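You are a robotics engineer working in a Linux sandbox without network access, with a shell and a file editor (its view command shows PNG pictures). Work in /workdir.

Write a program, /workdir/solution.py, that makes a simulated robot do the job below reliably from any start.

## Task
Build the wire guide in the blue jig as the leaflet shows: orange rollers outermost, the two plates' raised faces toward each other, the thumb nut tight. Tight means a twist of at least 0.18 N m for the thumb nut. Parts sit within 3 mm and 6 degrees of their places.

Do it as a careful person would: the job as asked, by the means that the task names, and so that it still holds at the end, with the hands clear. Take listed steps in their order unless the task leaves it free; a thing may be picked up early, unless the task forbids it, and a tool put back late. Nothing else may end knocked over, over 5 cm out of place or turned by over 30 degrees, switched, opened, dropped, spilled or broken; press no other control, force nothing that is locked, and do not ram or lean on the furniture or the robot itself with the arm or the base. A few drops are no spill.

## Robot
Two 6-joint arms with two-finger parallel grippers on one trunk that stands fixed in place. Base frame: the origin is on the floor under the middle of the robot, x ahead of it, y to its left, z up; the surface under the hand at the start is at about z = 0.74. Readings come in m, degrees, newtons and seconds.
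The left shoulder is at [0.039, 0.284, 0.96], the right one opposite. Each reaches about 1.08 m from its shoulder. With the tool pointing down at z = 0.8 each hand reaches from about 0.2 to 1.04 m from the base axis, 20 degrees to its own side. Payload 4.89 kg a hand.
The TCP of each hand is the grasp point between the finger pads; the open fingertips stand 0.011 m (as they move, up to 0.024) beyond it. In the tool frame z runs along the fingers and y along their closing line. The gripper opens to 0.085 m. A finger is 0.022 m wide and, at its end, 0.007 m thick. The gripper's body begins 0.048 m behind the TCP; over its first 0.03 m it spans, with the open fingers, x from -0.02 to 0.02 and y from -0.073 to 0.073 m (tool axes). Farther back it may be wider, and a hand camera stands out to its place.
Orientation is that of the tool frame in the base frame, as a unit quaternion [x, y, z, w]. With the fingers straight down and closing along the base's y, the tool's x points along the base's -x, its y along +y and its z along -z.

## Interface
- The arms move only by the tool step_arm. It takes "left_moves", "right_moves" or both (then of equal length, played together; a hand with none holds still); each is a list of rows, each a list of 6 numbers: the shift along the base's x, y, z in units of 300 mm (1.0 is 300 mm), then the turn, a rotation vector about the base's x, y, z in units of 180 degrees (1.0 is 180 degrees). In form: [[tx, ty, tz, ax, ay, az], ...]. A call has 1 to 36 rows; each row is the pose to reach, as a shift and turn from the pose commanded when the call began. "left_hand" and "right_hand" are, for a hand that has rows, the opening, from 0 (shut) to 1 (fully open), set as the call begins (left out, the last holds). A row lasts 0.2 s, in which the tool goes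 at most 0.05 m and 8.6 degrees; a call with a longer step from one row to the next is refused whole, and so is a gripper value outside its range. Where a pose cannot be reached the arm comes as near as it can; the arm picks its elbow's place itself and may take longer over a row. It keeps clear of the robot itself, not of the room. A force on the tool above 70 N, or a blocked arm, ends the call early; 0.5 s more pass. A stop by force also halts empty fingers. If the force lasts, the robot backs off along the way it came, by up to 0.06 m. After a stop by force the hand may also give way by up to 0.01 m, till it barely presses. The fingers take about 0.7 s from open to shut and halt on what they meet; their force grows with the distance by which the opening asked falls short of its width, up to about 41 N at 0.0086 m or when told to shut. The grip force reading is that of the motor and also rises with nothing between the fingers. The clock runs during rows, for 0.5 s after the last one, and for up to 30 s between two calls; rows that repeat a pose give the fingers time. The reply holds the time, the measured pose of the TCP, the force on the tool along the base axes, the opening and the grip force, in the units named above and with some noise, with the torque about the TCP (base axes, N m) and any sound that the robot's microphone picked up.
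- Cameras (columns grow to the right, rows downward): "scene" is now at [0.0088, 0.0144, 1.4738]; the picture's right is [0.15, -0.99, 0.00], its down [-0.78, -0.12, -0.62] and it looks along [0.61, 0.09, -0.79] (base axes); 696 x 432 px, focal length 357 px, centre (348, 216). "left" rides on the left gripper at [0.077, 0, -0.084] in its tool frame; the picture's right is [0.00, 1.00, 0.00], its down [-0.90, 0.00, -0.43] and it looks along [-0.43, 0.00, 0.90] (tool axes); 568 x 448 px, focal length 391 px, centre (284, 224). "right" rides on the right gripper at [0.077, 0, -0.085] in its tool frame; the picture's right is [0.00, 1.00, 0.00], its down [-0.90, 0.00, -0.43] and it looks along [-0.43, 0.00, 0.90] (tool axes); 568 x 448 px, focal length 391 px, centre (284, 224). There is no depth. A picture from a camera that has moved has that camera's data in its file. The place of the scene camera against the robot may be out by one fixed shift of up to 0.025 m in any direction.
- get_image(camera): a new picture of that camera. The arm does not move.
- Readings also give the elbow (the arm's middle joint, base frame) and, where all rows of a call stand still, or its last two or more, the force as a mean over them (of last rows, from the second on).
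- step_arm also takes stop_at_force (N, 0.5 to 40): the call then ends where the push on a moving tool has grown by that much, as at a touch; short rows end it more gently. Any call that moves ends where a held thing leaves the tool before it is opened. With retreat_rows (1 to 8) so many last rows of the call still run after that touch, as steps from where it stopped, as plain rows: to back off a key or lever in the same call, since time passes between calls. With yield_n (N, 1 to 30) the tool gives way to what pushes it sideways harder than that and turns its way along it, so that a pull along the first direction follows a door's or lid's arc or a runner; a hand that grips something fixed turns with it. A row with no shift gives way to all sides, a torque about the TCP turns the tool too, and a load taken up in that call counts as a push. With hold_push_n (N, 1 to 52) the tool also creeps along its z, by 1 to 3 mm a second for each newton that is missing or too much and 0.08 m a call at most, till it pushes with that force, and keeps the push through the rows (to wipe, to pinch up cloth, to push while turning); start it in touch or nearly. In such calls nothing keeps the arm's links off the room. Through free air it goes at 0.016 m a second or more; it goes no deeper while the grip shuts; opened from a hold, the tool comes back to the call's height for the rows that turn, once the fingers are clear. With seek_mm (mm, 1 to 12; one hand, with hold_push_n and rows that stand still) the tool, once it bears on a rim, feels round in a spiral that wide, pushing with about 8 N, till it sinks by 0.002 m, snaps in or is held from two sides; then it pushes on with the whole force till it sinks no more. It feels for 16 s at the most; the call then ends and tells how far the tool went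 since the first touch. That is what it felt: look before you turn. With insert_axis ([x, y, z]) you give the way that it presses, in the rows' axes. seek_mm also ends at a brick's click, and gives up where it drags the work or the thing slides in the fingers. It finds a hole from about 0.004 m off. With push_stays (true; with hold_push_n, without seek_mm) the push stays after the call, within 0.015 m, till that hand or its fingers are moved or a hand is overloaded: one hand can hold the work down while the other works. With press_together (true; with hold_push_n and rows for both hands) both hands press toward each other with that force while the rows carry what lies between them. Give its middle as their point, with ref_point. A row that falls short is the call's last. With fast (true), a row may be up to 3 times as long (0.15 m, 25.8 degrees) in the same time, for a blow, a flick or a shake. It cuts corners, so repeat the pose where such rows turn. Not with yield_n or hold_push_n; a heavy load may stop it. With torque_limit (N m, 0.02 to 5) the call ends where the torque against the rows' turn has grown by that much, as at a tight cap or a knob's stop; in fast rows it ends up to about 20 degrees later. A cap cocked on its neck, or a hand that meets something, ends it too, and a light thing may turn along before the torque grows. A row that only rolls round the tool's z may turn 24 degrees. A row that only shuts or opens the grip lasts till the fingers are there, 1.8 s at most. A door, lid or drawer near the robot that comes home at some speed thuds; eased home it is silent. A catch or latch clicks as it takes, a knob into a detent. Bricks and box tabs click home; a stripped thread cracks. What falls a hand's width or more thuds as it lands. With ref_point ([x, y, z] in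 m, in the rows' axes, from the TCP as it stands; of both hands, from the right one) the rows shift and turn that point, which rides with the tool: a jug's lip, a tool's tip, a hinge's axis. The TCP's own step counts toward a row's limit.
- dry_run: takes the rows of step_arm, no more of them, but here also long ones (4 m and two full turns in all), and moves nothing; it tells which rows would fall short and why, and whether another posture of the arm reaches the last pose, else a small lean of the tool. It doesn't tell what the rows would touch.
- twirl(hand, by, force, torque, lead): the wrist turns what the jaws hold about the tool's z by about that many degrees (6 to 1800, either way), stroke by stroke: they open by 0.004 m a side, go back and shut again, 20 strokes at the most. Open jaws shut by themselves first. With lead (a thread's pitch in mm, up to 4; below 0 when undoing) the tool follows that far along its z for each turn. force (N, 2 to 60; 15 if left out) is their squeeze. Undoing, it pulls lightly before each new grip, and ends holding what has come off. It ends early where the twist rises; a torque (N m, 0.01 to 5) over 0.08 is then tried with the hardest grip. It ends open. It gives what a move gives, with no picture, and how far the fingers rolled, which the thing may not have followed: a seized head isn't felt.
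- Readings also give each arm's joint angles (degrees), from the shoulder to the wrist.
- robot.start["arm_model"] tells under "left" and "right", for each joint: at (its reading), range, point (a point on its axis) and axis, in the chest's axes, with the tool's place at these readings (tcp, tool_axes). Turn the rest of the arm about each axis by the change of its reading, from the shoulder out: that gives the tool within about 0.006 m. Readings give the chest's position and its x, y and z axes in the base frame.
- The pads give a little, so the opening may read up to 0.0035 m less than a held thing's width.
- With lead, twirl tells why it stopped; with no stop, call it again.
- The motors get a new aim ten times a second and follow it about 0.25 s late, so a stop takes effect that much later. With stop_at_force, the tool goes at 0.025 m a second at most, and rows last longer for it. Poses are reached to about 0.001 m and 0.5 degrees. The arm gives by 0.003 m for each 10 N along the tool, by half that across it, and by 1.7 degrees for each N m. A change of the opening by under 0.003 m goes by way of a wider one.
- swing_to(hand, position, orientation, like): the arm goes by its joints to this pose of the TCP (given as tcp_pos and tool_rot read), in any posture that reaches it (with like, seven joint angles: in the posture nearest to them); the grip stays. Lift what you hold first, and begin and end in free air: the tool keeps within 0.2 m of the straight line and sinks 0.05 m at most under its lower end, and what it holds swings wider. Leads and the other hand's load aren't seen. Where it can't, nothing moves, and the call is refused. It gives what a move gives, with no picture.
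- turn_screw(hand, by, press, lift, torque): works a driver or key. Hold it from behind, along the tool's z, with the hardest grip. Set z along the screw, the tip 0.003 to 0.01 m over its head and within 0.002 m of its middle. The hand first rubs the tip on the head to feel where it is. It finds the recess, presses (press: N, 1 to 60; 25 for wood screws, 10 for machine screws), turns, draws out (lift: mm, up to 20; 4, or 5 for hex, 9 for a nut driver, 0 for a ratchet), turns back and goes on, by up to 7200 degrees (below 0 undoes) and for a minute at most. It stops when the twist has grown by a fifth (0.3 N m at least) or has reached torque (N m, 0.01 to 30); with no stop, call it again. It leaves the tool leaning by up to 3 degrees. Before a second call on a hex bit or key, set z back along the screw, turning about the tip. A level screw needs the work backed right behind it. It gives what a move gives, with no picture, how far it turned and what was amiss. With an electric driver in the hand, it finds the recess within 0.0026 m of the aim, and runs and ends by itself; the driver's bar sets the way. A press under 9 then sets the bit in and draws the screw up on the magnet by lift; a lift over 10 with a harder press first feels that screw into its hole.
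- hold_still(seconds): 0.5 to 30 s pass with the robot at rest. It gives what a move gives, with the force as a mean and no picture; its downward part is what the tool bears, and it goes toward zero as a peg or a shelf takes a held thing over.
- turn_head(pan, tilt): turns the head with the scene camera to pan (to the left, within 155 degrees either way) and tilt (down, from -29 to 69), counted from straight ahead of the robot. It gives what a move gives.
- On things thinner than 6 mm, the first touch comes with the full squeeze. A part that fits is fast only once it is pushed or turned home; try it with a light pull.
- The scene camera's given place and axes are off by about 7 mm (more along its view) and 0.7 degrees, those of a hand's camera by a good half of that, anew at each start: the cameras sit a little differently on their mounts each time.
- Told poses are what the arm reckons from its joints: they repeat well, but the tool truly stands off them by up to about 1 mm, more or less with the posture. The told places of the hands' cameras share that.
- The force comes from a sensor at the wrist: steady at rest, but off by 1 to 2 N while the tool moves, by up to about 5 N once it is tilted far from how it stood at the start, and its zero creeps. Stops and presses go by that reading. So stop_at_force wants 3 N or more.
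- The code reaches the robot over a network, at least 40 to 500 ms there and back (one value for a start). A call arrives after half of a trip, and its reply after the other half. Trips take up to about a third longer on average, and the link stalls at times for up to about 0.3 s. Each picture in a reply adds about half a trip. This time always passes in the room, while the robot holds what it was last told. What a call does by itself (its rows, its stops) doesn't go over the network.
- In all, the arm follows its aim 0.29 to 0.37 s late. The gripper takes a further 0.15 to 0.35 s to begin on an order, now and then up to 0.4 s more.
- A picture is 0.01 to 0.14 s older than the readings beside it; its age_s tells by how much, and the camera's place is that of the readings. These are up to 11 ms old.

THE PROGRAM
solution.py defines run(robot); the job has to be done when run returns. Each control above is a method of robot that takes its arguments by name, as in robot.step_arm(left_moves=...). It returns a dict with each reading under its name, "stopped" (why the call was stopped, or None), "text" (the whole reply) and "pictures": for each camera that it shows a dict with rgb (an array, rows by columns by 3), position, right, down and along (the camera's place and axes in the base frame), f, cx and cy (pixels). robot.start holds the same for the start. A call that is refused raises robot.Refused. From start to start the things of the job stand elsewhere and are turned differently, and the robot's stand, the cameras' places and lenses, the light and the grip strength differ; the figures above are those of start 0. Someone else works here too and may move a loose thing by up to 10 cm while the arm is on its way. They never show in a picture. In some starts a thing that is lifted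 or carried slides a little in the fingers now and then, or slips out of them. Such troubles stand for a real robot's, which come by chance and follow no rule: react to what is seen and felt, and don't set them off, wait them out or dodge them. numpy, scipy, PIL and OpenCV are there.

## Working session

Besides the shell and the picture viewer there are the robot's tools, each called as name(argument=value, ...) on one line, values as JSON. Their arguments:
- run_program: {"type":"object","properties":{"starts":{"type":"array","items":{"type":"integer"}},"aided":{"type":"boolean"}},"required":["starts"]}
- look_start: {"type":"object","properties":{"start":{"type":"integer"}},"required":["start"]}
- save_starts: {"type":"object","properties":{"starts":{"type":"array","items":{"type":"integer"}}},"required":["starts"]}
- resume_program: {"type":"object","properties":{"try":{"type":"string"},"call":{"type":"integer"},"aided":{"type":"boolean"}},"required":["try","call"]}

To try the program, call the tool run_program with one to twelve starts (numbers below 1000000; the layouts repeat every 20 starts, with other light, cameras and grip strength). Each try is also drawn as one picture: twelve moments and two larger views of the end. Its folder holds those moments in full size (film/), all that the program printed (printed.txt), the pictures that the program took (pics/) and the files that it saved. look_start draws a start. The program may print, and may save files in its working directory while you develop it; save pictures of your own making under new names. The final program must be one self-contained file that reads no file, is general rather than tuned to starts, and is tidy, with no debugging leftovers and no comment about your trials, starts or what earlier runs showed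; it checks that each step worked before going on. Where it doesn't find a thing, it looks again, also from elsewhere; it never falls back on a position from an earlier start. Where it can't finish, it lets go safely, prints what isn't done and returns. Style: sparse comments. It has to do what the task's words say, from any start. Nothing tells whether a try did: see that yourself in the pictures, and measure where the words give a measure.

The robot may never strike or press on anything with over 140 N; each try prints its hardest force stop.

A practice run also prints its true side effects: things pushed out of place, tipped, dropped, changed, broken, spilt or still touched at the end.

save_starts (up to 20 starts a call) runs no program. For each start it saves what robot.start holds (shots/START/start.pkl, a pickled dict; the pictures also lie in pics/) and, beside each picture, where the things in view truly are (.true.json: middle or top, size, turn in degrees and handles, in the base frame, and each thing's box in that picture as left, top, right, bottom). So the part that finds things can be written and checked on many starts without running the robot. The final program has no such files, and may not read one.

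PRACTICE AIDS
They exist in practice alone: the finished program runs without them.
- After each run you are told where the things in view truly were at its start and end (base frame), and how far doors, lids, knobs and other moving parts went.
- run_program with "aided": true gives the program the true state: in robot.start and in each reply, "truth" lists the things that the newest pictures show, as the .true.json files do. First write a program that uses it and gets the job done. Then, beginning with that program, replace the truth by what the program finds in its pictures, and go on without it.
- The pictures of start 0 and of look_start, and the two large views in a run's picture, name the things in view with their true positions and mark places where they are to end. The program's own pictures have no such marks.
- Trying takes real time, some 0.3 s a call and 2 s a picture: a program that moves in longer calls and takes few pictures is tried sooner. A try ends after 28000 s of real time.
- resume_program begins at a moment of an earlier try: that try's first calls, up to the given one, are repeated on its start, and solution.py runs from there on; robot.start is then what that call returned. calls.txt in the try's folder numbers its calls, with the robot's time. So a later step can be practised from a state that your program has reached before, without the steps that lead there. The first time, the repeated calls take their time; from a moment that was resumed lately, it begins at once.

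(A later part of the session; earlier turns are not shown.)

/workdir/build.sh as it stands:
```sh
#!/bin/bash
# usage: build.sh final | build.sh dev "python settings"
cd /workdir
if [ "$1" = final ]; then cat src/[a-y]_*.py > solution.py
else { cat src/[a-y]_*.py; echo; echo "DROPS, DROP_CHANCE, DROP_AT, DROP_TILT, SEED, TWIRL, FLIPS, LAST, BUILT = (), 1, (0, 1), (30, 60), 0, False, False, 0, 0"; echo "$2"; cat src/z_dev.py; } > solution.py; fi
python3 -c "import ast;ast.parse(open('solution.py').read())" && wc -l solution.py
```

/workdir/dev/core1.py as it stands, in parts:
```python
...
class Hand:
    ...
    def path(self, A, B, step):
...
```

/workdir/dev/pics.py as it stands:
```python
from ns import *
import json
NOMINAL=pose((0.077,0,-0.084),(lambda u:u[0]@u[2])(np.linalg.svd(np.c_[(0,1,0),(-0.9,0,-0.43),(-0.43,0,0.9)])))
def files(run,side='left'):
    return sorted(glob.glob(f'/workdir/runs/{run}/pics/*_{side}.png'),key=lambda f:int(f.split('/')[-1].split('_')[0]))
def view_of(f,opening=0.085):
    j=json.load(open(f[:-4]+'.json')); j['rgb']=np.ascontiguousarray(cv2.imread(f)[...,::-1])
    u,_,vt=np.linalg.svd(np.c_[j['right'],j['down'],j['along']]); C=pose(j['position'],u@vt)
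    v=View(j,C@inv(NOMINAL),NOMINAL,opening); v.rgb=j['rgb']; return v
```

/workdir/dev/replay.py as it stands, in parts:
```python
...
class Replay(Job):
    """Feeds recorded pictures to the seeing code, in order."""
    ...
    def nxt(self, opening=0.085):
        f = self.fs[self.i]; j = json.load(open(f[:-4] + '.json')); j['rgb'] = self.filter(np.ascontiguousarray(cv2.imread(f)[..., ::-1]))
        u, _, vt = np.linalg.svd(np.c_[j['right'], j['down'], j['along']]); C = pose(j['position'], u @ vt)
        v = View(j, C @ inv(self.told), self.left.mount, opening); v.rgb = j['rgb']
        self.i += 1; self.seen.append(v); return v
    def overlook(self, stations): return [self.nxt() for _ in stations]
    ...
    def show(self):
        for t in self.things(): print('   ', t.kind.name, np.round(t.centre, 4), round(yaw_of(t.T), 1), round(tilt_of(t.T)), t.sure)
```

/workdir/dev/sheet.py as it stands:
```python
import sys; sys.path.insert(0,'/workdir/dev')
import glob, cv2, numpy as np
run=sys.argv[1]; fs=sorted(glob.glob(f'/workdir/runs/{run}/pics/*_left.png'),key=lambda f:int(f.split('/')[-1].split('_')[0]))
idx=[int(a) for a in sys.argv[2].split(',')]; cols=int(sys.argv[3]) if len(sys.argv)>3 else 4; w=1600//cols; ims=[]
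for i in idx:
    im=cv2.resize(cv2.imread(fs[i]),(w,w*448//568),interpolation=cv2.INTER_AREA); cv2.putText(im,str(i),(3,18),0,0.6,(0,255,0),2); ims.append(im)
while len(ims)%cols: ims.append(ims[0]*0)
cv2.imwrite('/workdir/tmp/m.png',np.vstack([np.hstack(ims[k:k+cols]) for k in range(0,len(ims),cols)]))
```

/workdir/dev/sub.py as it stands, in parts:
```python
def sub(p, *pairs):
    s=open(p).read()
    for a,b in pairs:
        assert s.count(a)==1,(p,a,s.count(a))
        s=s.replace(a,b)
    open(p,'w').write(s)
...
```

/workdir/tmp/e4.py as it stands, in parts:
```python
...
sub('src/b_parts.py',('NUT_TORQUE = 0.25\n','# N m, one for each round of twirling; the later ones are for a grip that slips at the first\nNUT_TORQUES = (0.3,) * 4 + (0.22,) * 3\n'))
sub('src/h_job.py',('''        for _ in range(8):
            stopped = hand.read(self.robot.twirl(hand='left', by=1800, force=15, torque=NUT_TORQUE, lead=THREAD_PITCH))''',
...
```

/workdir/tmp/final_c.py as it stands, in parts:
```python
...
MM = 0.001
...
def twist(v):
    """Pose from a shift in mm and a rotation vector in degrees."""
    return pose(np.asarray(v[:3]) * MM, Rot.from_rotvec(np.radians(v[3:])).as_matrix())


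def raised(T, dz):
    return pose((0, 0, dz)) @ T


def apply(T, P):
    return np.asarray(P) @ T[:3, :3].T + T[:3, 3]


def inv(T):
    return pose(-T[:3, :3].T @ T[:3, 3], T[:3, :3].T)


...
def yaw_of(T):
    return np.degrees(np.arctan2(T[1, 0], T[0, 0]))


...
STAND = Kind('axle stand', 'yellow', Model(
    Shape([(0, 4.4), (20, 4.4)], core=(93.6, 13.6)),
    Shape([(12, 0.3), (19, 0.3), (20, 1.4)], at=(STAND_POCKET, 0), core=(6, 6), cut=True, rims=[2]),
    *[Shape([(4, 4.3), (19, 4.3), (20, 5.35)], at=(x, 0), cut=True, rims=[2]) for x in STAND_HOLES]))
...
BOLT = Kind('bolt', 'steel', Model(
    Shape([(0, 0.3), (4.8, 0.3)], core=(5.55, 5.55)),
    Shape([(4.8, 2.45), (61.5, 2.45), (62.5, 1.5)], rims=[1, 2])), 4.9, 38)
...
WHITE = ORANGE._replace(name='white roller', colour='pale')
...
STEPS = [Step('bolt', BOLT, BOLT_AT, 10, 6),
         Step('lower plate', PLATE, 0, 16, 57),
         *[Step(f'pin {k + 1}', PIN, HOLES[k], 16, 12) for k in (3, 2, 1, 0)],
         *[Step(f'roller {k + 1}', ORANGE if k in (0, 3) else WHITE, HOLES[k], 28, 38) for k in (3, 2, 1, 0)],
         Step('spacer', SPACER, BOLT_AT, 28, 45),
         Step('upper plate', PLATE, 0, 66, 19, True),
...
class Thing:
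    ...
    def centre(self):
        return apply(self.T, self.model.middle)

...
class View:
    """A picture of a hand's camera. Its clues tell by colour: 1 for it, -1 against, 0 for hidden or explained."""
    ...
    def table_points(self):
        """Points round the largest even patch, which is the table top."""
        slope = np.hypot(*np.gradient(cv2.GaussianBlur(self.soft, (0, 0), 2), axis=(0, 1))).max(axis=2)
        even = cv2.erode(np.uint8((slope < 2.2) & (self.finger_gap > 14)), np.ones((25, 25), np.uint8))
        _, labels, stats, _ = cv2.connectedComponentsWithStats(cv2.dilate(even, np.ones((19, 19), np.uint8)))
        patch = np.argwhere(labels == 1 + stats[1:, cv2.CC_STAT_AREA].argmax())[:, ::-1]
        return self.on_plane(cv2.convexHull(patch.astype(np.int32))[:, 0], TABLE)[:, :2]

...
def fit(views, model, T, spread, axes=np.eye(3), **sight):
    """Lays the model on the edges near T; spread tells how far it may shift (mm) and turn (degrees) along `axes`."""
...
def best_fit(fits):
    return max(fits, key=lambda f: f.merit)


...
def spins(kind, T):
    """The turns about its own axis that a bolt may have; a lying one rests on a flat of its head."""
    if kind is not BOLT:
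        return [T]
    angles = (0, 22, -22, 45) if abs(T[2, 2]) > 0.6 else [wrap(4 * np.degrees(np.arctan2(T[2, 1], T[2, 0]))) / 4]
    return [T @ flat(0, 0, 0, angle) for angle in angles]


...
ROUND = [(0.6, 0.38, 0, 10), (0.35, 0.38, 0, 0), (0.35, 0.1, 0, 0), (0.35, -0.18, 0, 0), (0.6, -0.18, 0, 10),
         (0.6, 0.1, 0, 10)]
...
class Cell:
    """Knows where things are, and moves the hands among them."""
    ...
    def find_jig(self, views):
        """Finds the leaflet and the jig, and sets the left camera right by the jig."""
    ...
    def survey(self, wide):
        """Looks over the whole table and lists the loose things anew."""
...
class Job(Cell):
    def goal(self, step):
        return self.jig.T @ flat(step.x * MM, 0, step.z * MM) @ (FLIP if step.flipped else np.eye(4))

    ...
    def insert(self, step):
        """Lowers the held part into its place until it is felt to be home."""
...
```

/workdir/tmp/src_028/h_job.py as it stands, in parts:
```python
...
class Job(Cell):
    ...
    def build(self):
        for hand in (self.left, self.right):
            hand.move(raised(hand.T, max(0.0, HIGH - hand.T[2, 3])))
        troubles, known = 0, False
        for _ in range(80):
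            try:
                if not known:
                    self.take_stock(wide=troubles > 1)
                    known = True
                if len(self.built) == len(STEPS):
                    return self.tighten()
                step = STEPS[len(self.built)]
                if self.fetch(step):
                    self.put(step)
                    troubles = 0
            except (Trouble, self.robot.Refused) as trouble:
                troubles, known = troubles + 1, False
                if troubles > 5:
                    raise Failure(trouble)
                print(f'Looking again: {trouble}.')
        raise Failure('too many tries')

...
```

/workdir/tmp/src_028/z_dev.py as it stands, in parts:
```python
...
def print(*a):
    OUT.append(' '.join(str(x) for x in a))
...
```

View /workdir/tmp/m.png

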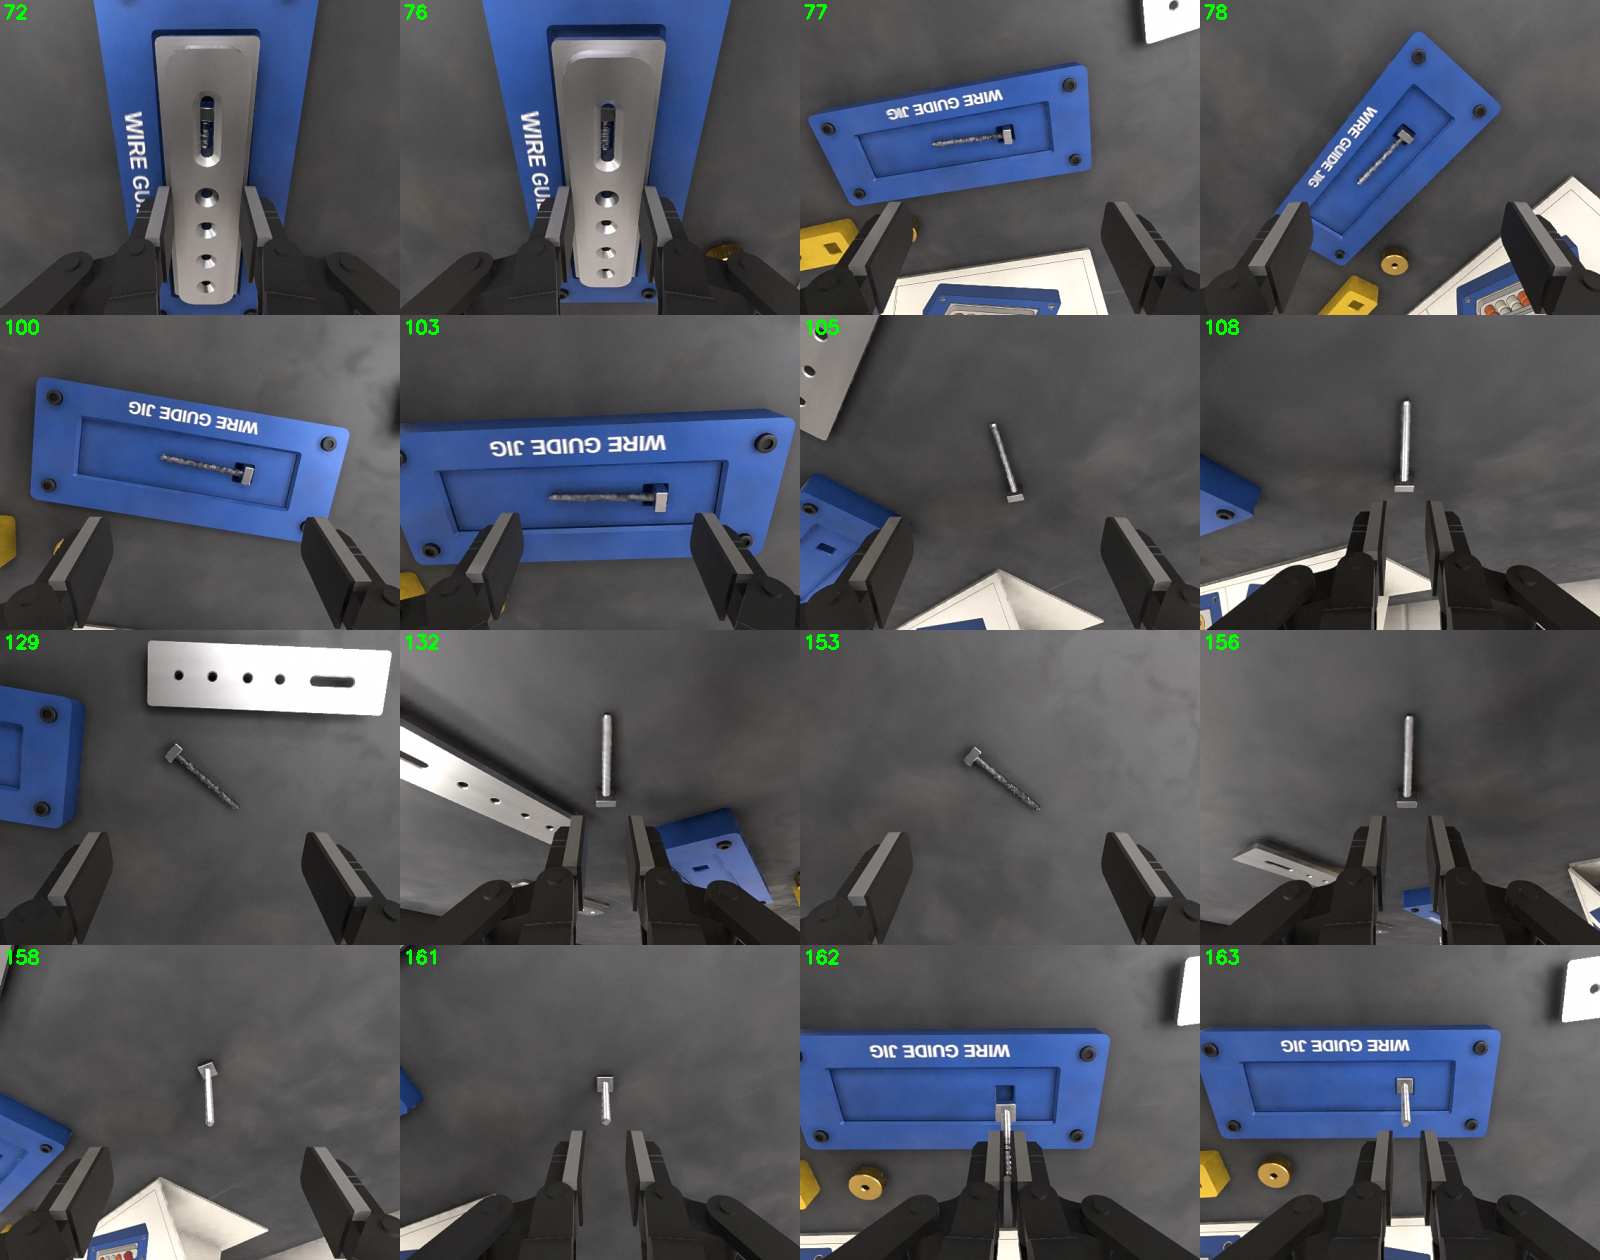

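```bash
cd /workdir && cat > tmp/t_spin.py <<'E'
import sys; sys.path.insert(0,'/workdir/dev')
from replay import *
runs=sorted(d for d in os.listdir('/workdir/runs') if d[:3] in ('032','033','027'))[int(os.environ['PART'])::2]
for run in runs:
    r=Replay(run); views=r.overlook(ROUND); r.table=ConvexHull(np.vstack([v.table_points() for v in views])).equations; r.find_jig(views)
    for i in ((13,15,17,34,162) if run.endswith('41003') else (13,)):
        r.i=i; v=[r.nxt(0.003)]; look=dict(margin=2); G=r.goal(STEPS[0])
        if np.linalg.norm(v[0].tool[:2,3]-G[:2,3])>0.02: print(run,'skip'); continue
        T=raised(G,0.028)
        still=fit(v,BOLT.model,T,[0.3,0.3,0.3,0,0,0],**look)
        old=fit(v,BOLT.model,T,[0,0,6,0,0,0],**look)
        new=best_fit(fit(v,BOLT.model,S,[0,0,6,0,0,5],**look) for S in spins(BOLT,T))
        D=inv(T)@new.T
        print(run,i,f'still {still.share:.2f} {still.merit:.1f} old {old.share:.2f} {old.merit:.1f} dz {(old.T-T)[2,3]/MM:.1f} new {new.share:.2f} {new.merit:.1f} dz {D[2,3]/MM:.1f} spin {yaw_of(D):.1f}',flush=True)
E
export OMP_NUM_THREADS=1 OPENBLAS_NUM_THREADS=1; (PART=0 python3 tmp/t_spin.py > tmp/s0.txt 2>&1 & PART=1 python3 tmp/t_spin.py > tmp/s1.txt 2>&1; wait); sort tmp/s0.txt tmp/s1.txt
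```

```text
027_start2000 13 still 0.88 21.6 old 0.85 19.9 dz -0.9 new 0.84 23.1 dz -0.4 spin 3.7
027_start2002 13 still 0.84 20.9 old 0.55 5.1 dz 0.6 new 0.53 4.3 dz 0.7 spin 0.8
027_start2003 13 still 0.81 17.9 old 0.78 15.6 dz 1.7 new 0.82 17.8 dz 1.8 spin 2.3
027_start2005 13 still 0.85 23.4 old 0.78 14.0 dz -1.3 new 0.76 14.9 dz -1.3 spin -3.4
027_start2007 13 still 0.70 15.8 old 0.60 5.6 dz 0.0 new 0.66 8.8 dz -0.0 spin -4.3
027_start2008 13 still 0.84 23.8 old 0.69 10.7 dz 0.8 new 0.66 11.9 dz 0.7 spin -4.2
027_start2009 13 still 0.92 29.5 old 0.90 29.8 dz -0.3 new 0.83 30.6 dz -0.3 spin -2.3
027_start2012 13 still 0.90 23.3 old 0.50 4.0 dz -0.4 new 0.44 4.0 dz -0.4 spin -5.4
027_start2017 13 still 0.81 31.7 old 0.48 3.1 dz 0.9 new 0.42 2.2 dz 0.8 spin -0.1
027_start2018 13 still 0.89 24.0 old 0.57 5.9 dz 0.4 new 0.69 10.4 dz 0.4 spin -5.1
032_start2002 13 still 0.78 18.0 old 0.68 14.2 dz -0.2 new 0.70 14.1 dz -0.1 spin 1.2
032_start2017 13 still 0.88 26.7 old 0.77 23.4 dz 1.3 new 0.79 23.8 dz 1.4 spin 0.3
032_start3001 13 still 0.80 25.5 old 0.78 23.2 dz -0.2 new 0.79 24.5 dz -0.2 spin -1.1
032_start3004 13 still 0.92 26.8 old 0.95 23.5 dz -0.1 new 0.86 25.0 dz -0.1 spin -3.6
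032_start3006 13 still 0.94 24.7 old 0.57 7.6 dz -0.4 new 0.58 8.8 dz -0.3 spin -1.4
032_start3010 13 still 0.94 28.4 old 0.89 23.4 dz 0.5 new 0.90 25.8 dz 0.5 spin -1.5
032_start3011 skip
032_start3013 13 still 0.91 29.7 old 0.30 -6.7 dz -0.6 new 0.44 3.3 dz 0.1 spin -12.7
032_start3014 skip
032_start3015 13 still 1.00 44.4 old 0.99 27.6 dz 0.4 new 0.97 30.0 dz 0.5 spin 2.5
032_start3016 13 still 0.81 16.6 old 0.76 13.7 dz 1.6 new 0.77 14.2 dz 1.6 spin 1.3
032_start3019 13 still 0.89 22.3 old 0.74 12.4 dz 1.4 new 0.72 14.2 dz 1.5 spin 2.3
033_start41000 13 still 0.95 27.2 old 0.94 25.8 dz 0.3 new 0.91 26.7 dz 0.3 spin -1.7
033_start41002 13 still 0.94 31.5 old 0.56 7.7 dz -0.7 new 0.60 9.2 dz -0.7 spin 3.9
033_start41003 13 still 0.66 14.7 old 0.67 10.1 dz -0.3 new 0.93 24.3 dz 0.5 spin 13.2
033_start41003 15 still 0.46 2.6 old 0.43 -0.3 dz -12.9 new 0.55 6.6 dz -12.8 spin 18.7
033_start41003 162 still 0.94 30.3 old 0.83 15.6 dz -0.0 new 0.85 18.4 dz -0.1 spin -2.5
033_start41003 17 still 0.50 4.9 old 0.33 -0.6 dz -6.8 new 0.36 0.3 dz -6.8 spin 36.2
033_start41003 34 still 0.85 27.6 old 0.79 17.6 dz -2.2 new 0.75 17.6 dz -2.2 spin -0.5
033_start41005 13 still 0.80 22.0 old 0.42 1.9 dz 1.4 new 0.41 2.4 dz 1.4 spin -1.0
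033_start41007 13 still 0.88 24.6 old 0.41 1.8 dz 2.5 new 0.45 2.2 dz 3.3 spin 6.8
033_start41008 13 still 0.89 26.4 old 0.74 9.4 dz 0.2 new 0.74 10.2 dz 0.3 spin -1.4
033_start41009 13 still 0.97 27.5 old 0.75 19.5 dz 1.5 new 0.78 20.5 dz 1.4 spin -2.0
033_start41012 13 still 0.90 27.1 old 0.80 20.5 dz -0.1 new 0.82 25.2 dz 0.7 spin -1.9
033_start41017 13 still 0.95 27.4 old 0.83 22.3 dz 0.3 new 0.86 24.3 dz 0.3 spin -2.1
033_start41018 13 still 0.77 16.9 old 0.65 10.1 dz 1.8 new 0.60 13.0 dz 1.9 spin 1.7
033_start52341 13 still 0.96 31.6 old 0.97 29.8 dz -0.9 new 0.96 34.0 dz -0.8 spin -1.2
033_start63454 13 still 0.95 29.1 old 0.40 1.7 dz 1.2 new 0.44 3.5 dz 1.0 spin -11.4
```

```bash
cd /workdir && sed -i 's/\[0,0,6,0,0,5\]/[0.3,0.3,0.3,0,0,5]/' tmp/t_spin.py && export OMP_NUM_THREADS=1 OPENBLAS_NUM_THREADS=1; (PART=0 python3 tmp/t_spin.py > tmp/s0.txt 2>&1 & PART=1 python3 tmp/t_spin.py > tmp/s1.txt 2>&1; wait); sort tmp/s0.txt tmp/s1.txt | awk '{print $1,$2,$3,$4,$5,$11,$12,$13,$16,$17}' | column -c 200
```

```text
bash: column: command not found
```

```bash
cd /workdir && sort tmp/s0.txt tmp/s1.txt | awk '{print $1,$2,$3,$4,$5,$11,$12,$13,$16,$17}'
```

```text
027_start2000 13 still 0.88 21.6 new 0.88 24.9 spin 3.1
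027_start2002 13 still 0.84 20.9 new 0.81 20.5 spin -2.0
027_start2003 13 still 0.81 17.9 new 0.78 19.9 spin -1.5
027_start2005 13 still 0.85 23.4 new 0.83 22.8 spin -0.2
027_start2007 13 still 0.70 15.8 new 0.72 16.9 spin -2.7
027_start2008 13 still 0.84 23.8 new 0.85 24.8 spin -1.8
027_start2009 13 still 0.92 29.5 new 0.89 29.9 spin -1.5
027_start2012 13 still 0.90 23.3 new 0.88 23.5 spin 0.0
027_start2017 13 still 0.81 31.7 new 0.79 31.2 spin 0.1
027_start2018 13 still 0.89 24.0 new 0.90 28.1 spin -2.3
032_start2002 13 still 0.78 18.0 new 0.72 16.7 spin 0.4
032_start2017 13 still 0.88 26.7 new 0.87 25.9 spin 0.3
032_start3001 13 still 0.80 25.5 new 0.78 27.4 spin -0.9
032_start3004 13 still 0.92 26.8 new 0.94 27.1 spin 0.1
032_start3006 13 still 0.94 24.7 new 0.91 25.4 spin -0.3
032_start3010 13 still 0.94 28.4 new 0.93 30.7 spin -1.8
032_start3011 skip        
032_start3013 13 still 0.91 29.7 new 0.91 28.8 spin 0.5
032_start3014 skip        
032_start3015 13 still 1.00 44.4 new 1.00 44.4 spin 0.0
032_start3016 13 still 0.81 16.6 new 0.79 18.3 spin 2.3
032_start3019 13 still 0.89 22.3 new 0.86 23.6 spin -2.1
033_start41000 13 still 0.95 27.2 new 0.97 27.7 spin -0.4
033_start41002 13 still 0.94 31.5 new 0.94 32.1 spin 1.2
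033_start41003 13 still 0.66 14.7 new 1.00 34.7 spin 13.0
033_start41003 15 still 0.46 2.6 new 0.38 3.2 spin -16.4
033_start41003 162 still 0.94 30.3 new 0.94 31.4 spin -0.9
033_start41003 17 still 0.50 4.9 new 0.45 3.3 spin 10.5
033_start41003 34 still 0.85 27.6 new 0.82 25.9 spin -0.0
033_start41005 13 still 0.80 22.0 new 0.83 24.2 spin 1.3
033_start41007 13 still 0.88 24.6 new 0.92 25.4 spin 0.5
033_start41008 13 still 0.89 26.4 new 0.91 26.1 spin -0.3
033_start41009 13 still 0.97 27.5 new 0.94 27.2 spin -0.5
033_start41012 13 still 0.90 27.1 new 0.90 25.8 spin -0.4
033_start41017 13 still 0.95 27.4 new 0.93 29.2 spin -1.4
033_start41018 13 still 0.77 16.9 new 0.77 17.7 spin 0.6
033_start52341 13 still 0.96 31.6 new 0.97 34.5 spin -0.9
033_start63454 13 still 0.95 29.1 new 0.94 31.3 spin -1.8
```

```bash
cd /workdir && python3 dev/sheet.py 032_start3001 46,47,48,49,50,51,52,53,61,62,63,64
```

```text
(no output)
```

View /workdir/tmp/m.png

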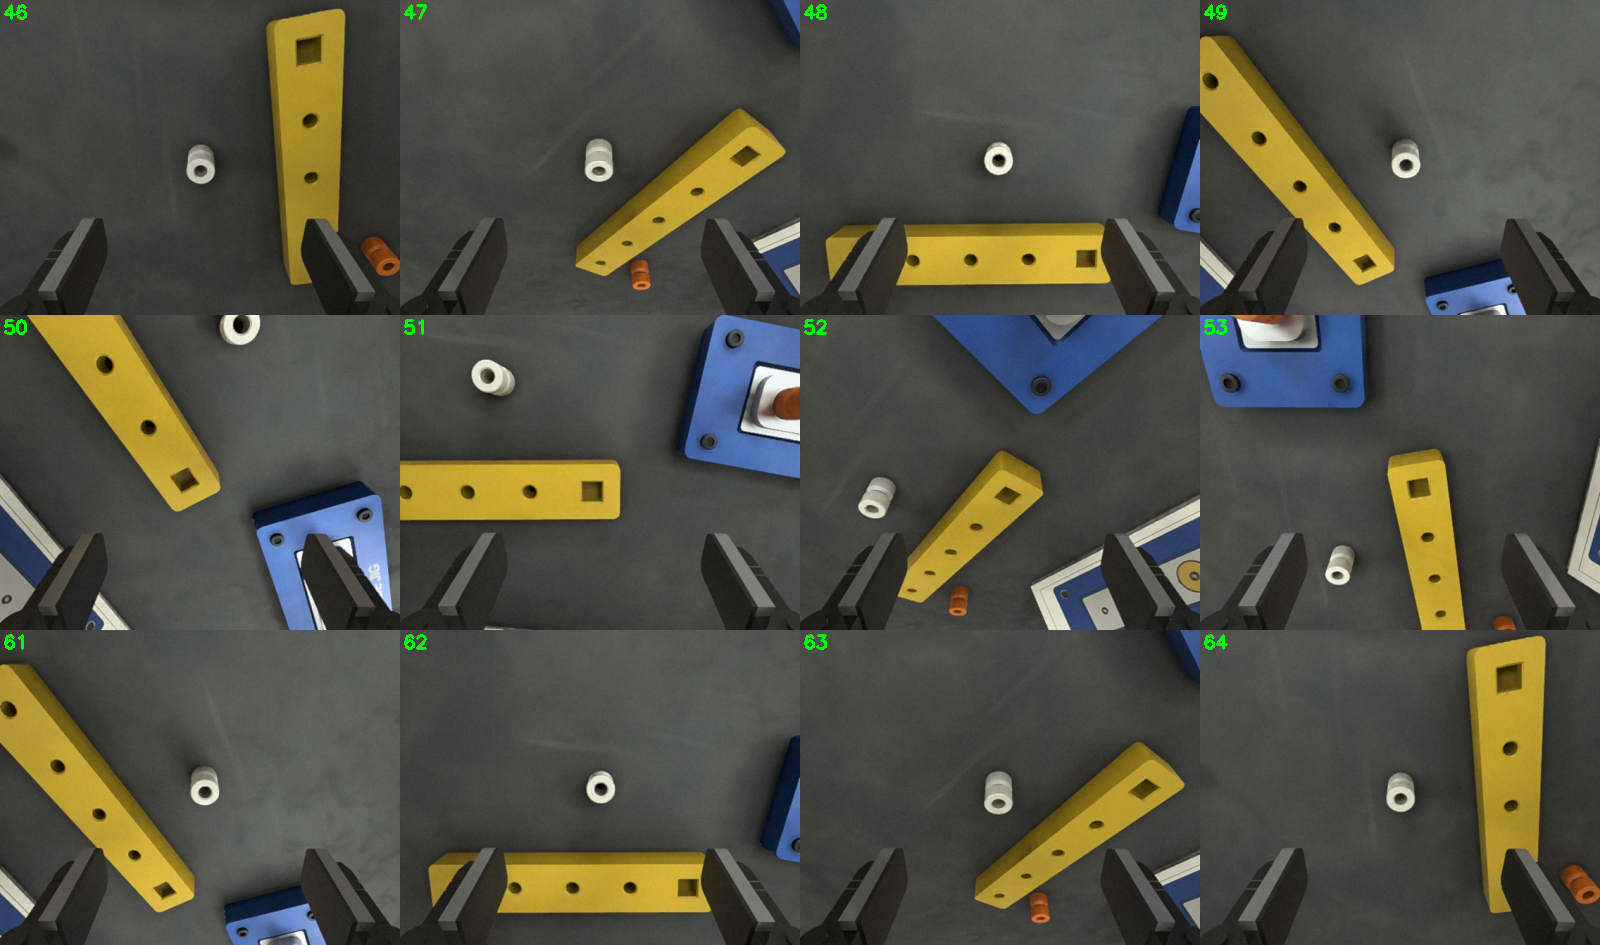

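save_starts(starts=[3001])

```text
shots/3001: start.pkl, pics/000_scene.true.json, pics/000_right.true.json, pics/000_left.true.json
```

```bash
cd /workdir && cat > tmp/r3001.py <<'E'
import sys; sys.path.insert(0,'/workdir/dev')
from replay import *
import replay
_find=find
def spy(views,kind,allowed):
    out=_find(views,kind,allowed)
    if kind is WHITE: print([(t.centre.round(3),t.sure) for t in out])
    return out
Cell.survey.__globals__['find']=spy
r=Replay('032_start3001'); views=r.survey(False); r.show()
for i in (11,46,50):
    r.i=i; v=r.nxt(); print(i,'aimed at',apply(v.tool,(0,0,0.13 if i==11 else 0.085)).round(4))
E
python3 tmp/r3001.py
```

```text
[(array([ 0.507, -0.143,  0.752]), np.True_), (array([ 0.678, -0.149,  0.752]), np.True_)]
    leaflet [0.945  0.0543 0.8735] -85.7 0 True
    jig [0.6614 0.0793 0.7513] -89.6 0 False
    axle stand [ 0.7506 -0.1565  0.75  ] -78.9 0 True
    bolt [ 0.7353 -0.0779  0.7832] -78.9 0 True
    axle pin [ 0.743  -0.1172  0.769 ] -78.9 0 True
    axle pin [ 0.7506 -0.1565  0.769 ] -78.9 0 True
    axle pin [ 0.7583 -0.1957  0.769 ] -78.9 0 True
    axle pin [ 0.766 -0.235  0.769] -78.9 0 True
    rail plate [0.6844 0.3574 0.746 ] -109.7 180 False
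    rail plate [0.5748 0.2828 0.746 ] 102.9 0 False
    orange roller [ 0.8232 -0.2304  0.752 ] 90.0 0 True
    orange roller [0.7833 0.1863 0.752 ] 0.0 0 True
    spacer [0.5575 0.1466 0.753 ] 90.0 0 False
    thumb nut [0.4495 0.0405 0.748 ] 0.0 0 True
    white roller [ 0.5065 -0.1426  0.752 ] 135.0 0 True
    white roller [ 0.6783 -0.1491  0.752 ] 45.0 0 True
11 aimed at [ 0.7513 -0.1526  0.7503]
46 aimed at [ 0.679  -0.1461  0.7527]
50 aimed at [ 0.7241 -0.0732  0.7491]
```

```bash
cd /workdir && cat > tmp/r3001.py <<'E'
import sys; sys.path.insert(0,'/workdir/dev')
from replay import *
_find=find
def spy(views,kind,allowed):
    out=_find(views,kind,allowed)
    if kind is WHITE: print('   white',[(t.centre.round(4)[:2].tolist(),bool(t.sure)) for t in out])
    if kind is STAND: print('   stand',[(t.centre.round(4)[:2].tolist(),bool(t.sure)) for t in out])
    return out
Cell.survey.__globals__['find']=spy
for seed in range(int(os.environ['PART']),12,2):
    rng=np.random.default_rng(seed)
    r=Replay('032_start3001'); nxt=r.nxt
    def noisy(opening=0.0853):
        v=nxt(opening); w=View(v.picture,v.tool@twist(rng.normal(size=6)*[.05,.05,.05,.03,.03,.03]),r.left.mount,opening); return w
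    r.nxt=noisy
    r.survey(False); D=inv(r.told)@r.left.mount
    print(seed,(D[:3,3]/MM).round(1),np.degrees(Rot.from_matrix(D[:3,:3]).as_rotvec()).round(2),r.jig.centre.round(4),r.stand.centre.round(4),len(r.loose),flush=True)
E
export OMP_NUM_THREADS=1 OPENBLAS_NUM_THREADS=1; (PART=0 python3 tmp/r3001.py > tmp/s0.txt 2>&1 & PART=1 python3 tmp/r3001.py > tmp/s1.txt 2>&1; wait); cat tmp/s0.txt tmp/s1.txt; cat runs/032_start3001/pics/006_left.json
```

```text
   stand [([0.7504, -0.1557], True)]
   white [([0.507, -0.1427], True), ([0.6778, -0.1491], True)]
0 [-2.7 -3.3  0.6] [ 0.48  0.26 -0.62] [0.6615 0.0794 0.7514] [ 0.7508 -0.1564  0.75  ] 13
   stand [([0.7523, -0.1546], False)]
   white [([0.5091, -0.141], True), ([0.6793, -0.147], False)]
2 [-3.8 -3.9  0.6] [ 0.37  0.53 -0.98] [0.6614 0.0793 0.7513] [ 0.7505 -0.1566  0.75  ] 13
   stand [([0.7503, -0.1557], True)]
   white [([0.5059, -0.143], True), ([0.6774, -0.1492], True)]
4 [-2.7 -3.6  0.7] [ 0.44  0.24 -0.49] [0.6614 0.0794 0.7512] [ 0.7505 -0.1564  0.75  ] 13
   stand [([0.7499, -0.1552], True)]
   white [([0.506, -0.1421], True), ([0.6787, -0.1488], True)]
6 [-3.  -3.5  0.6] [ 0.48  0.35 -0.66] [0.6614 0.0793 0.7513] [ 0.7506 -0.1565  0.75  ] 13
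   stand [([0.7518, -0.1557], True)]
   white [([0.5065, -0.1429], True), ([0.6783, -0.1492], True)]
8 [-2.9 -4.1  0.6] [ 0.32  0.3  -0.51] [0.6613 0.0794 0.7513] [ 0.7504 -0.1565  0.75  ] 13
   stand [([0.7512, -0.1554], True)]
   white [([0.5072, -0.1418], True), ([0.6791, -0.149], True)]
10 [-3.1 -3.8  0.6] [ 0.4   0.37 -0.65] [0.6614 0.0794 0.7513] [ 0.7508 -0.1565  0.75  ] 13
   stand [([0.7504, -0.1553], True)]
   white [([0.5079, -0.1418], True), ([0.6783, -0.149], False)]
1 [-3.2 -3.6  0.6] [ 0.44  0.39 -0.77] [0.6615 0.0794 0.7513] [ 0.7506 -0.1563  0.75  ] 13
   stand [([0.7516, -0.1553], False)]
   white [([0.5085, -0.1416], True), ([0.6802, -0.149], True)]
3 [-3.5 -3.5  0.7] [ 0.44  0.43 -0.9 ] [0.6614 0.0793 0.7513] [ 0.751  -0.1565  0.75  ] 13
   stand [([0.7513, -0.1549], True)]
   white [([0.5077, -0.1417], True), ([0.6795, -0.1485], False)]
5 [-3.2 -4.   0.6] [ 0.35  0.38 -0.68] [0.6614 0.0794 0.7512] [ 0.7504 -0.1564  0.75  ] 13
   stand [([0.7519, -0.1554], True)]
   white [([0.5072, -0.1427], True), ([0.6788, -0.1489], True)]
7 [-3.  -4.   0.5] [ 0.34  0.29 -0.61] [0.6614 0.0794 0.7513] [ 0.7506 -0.1564  0.75  ] 13
   stand [([0.7506, -0.156], True)]
   white [([0.506, -0.1434], True), ([0.6777, -0.1494], True)]
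9 [-2.6 -3.7  0.6] [ 0.43  0.19 -0.47] [0.6614 0.0793 0.7512] [ 0.7506 -0.1566  0.75  ] 13
   stand [([0.7507, -0.1555], True)]
   white [([0.5063, -0.1422], True), ([0.6783, -0.1491], True)]
11 [-3.  -3.8  0.6] [ 0.42  0.32 -0.64] [0.6613 0.0793 0.7512] [ 0.7505 -0.1564  0.75  ] 13
{"position": [0.5101, 0.3794, 1.1196], "right": [-0.004, 1.0, 0.0016], "down": [0.8135, 0.0023, 0.5816], "along": [0.5816, 0.0037, -0.8135], "f": 391.1, "cx": 284.0, "cy": 224.0, "age_s": 0.048}
```

```bash
cd /workdir && python3 - <<'E'
import sys; sys.path.insert(0,'dev')
from sub import *
sub('src/h_job.py',("for _ in range(80):","for _ in range(120):"),("if troubles > 5:","if troubles > 8:"))
E
./build.sh final; rm -rf tmp/src_034; cp -r src tmp/src_034
```

```text
1428 solution.py
```

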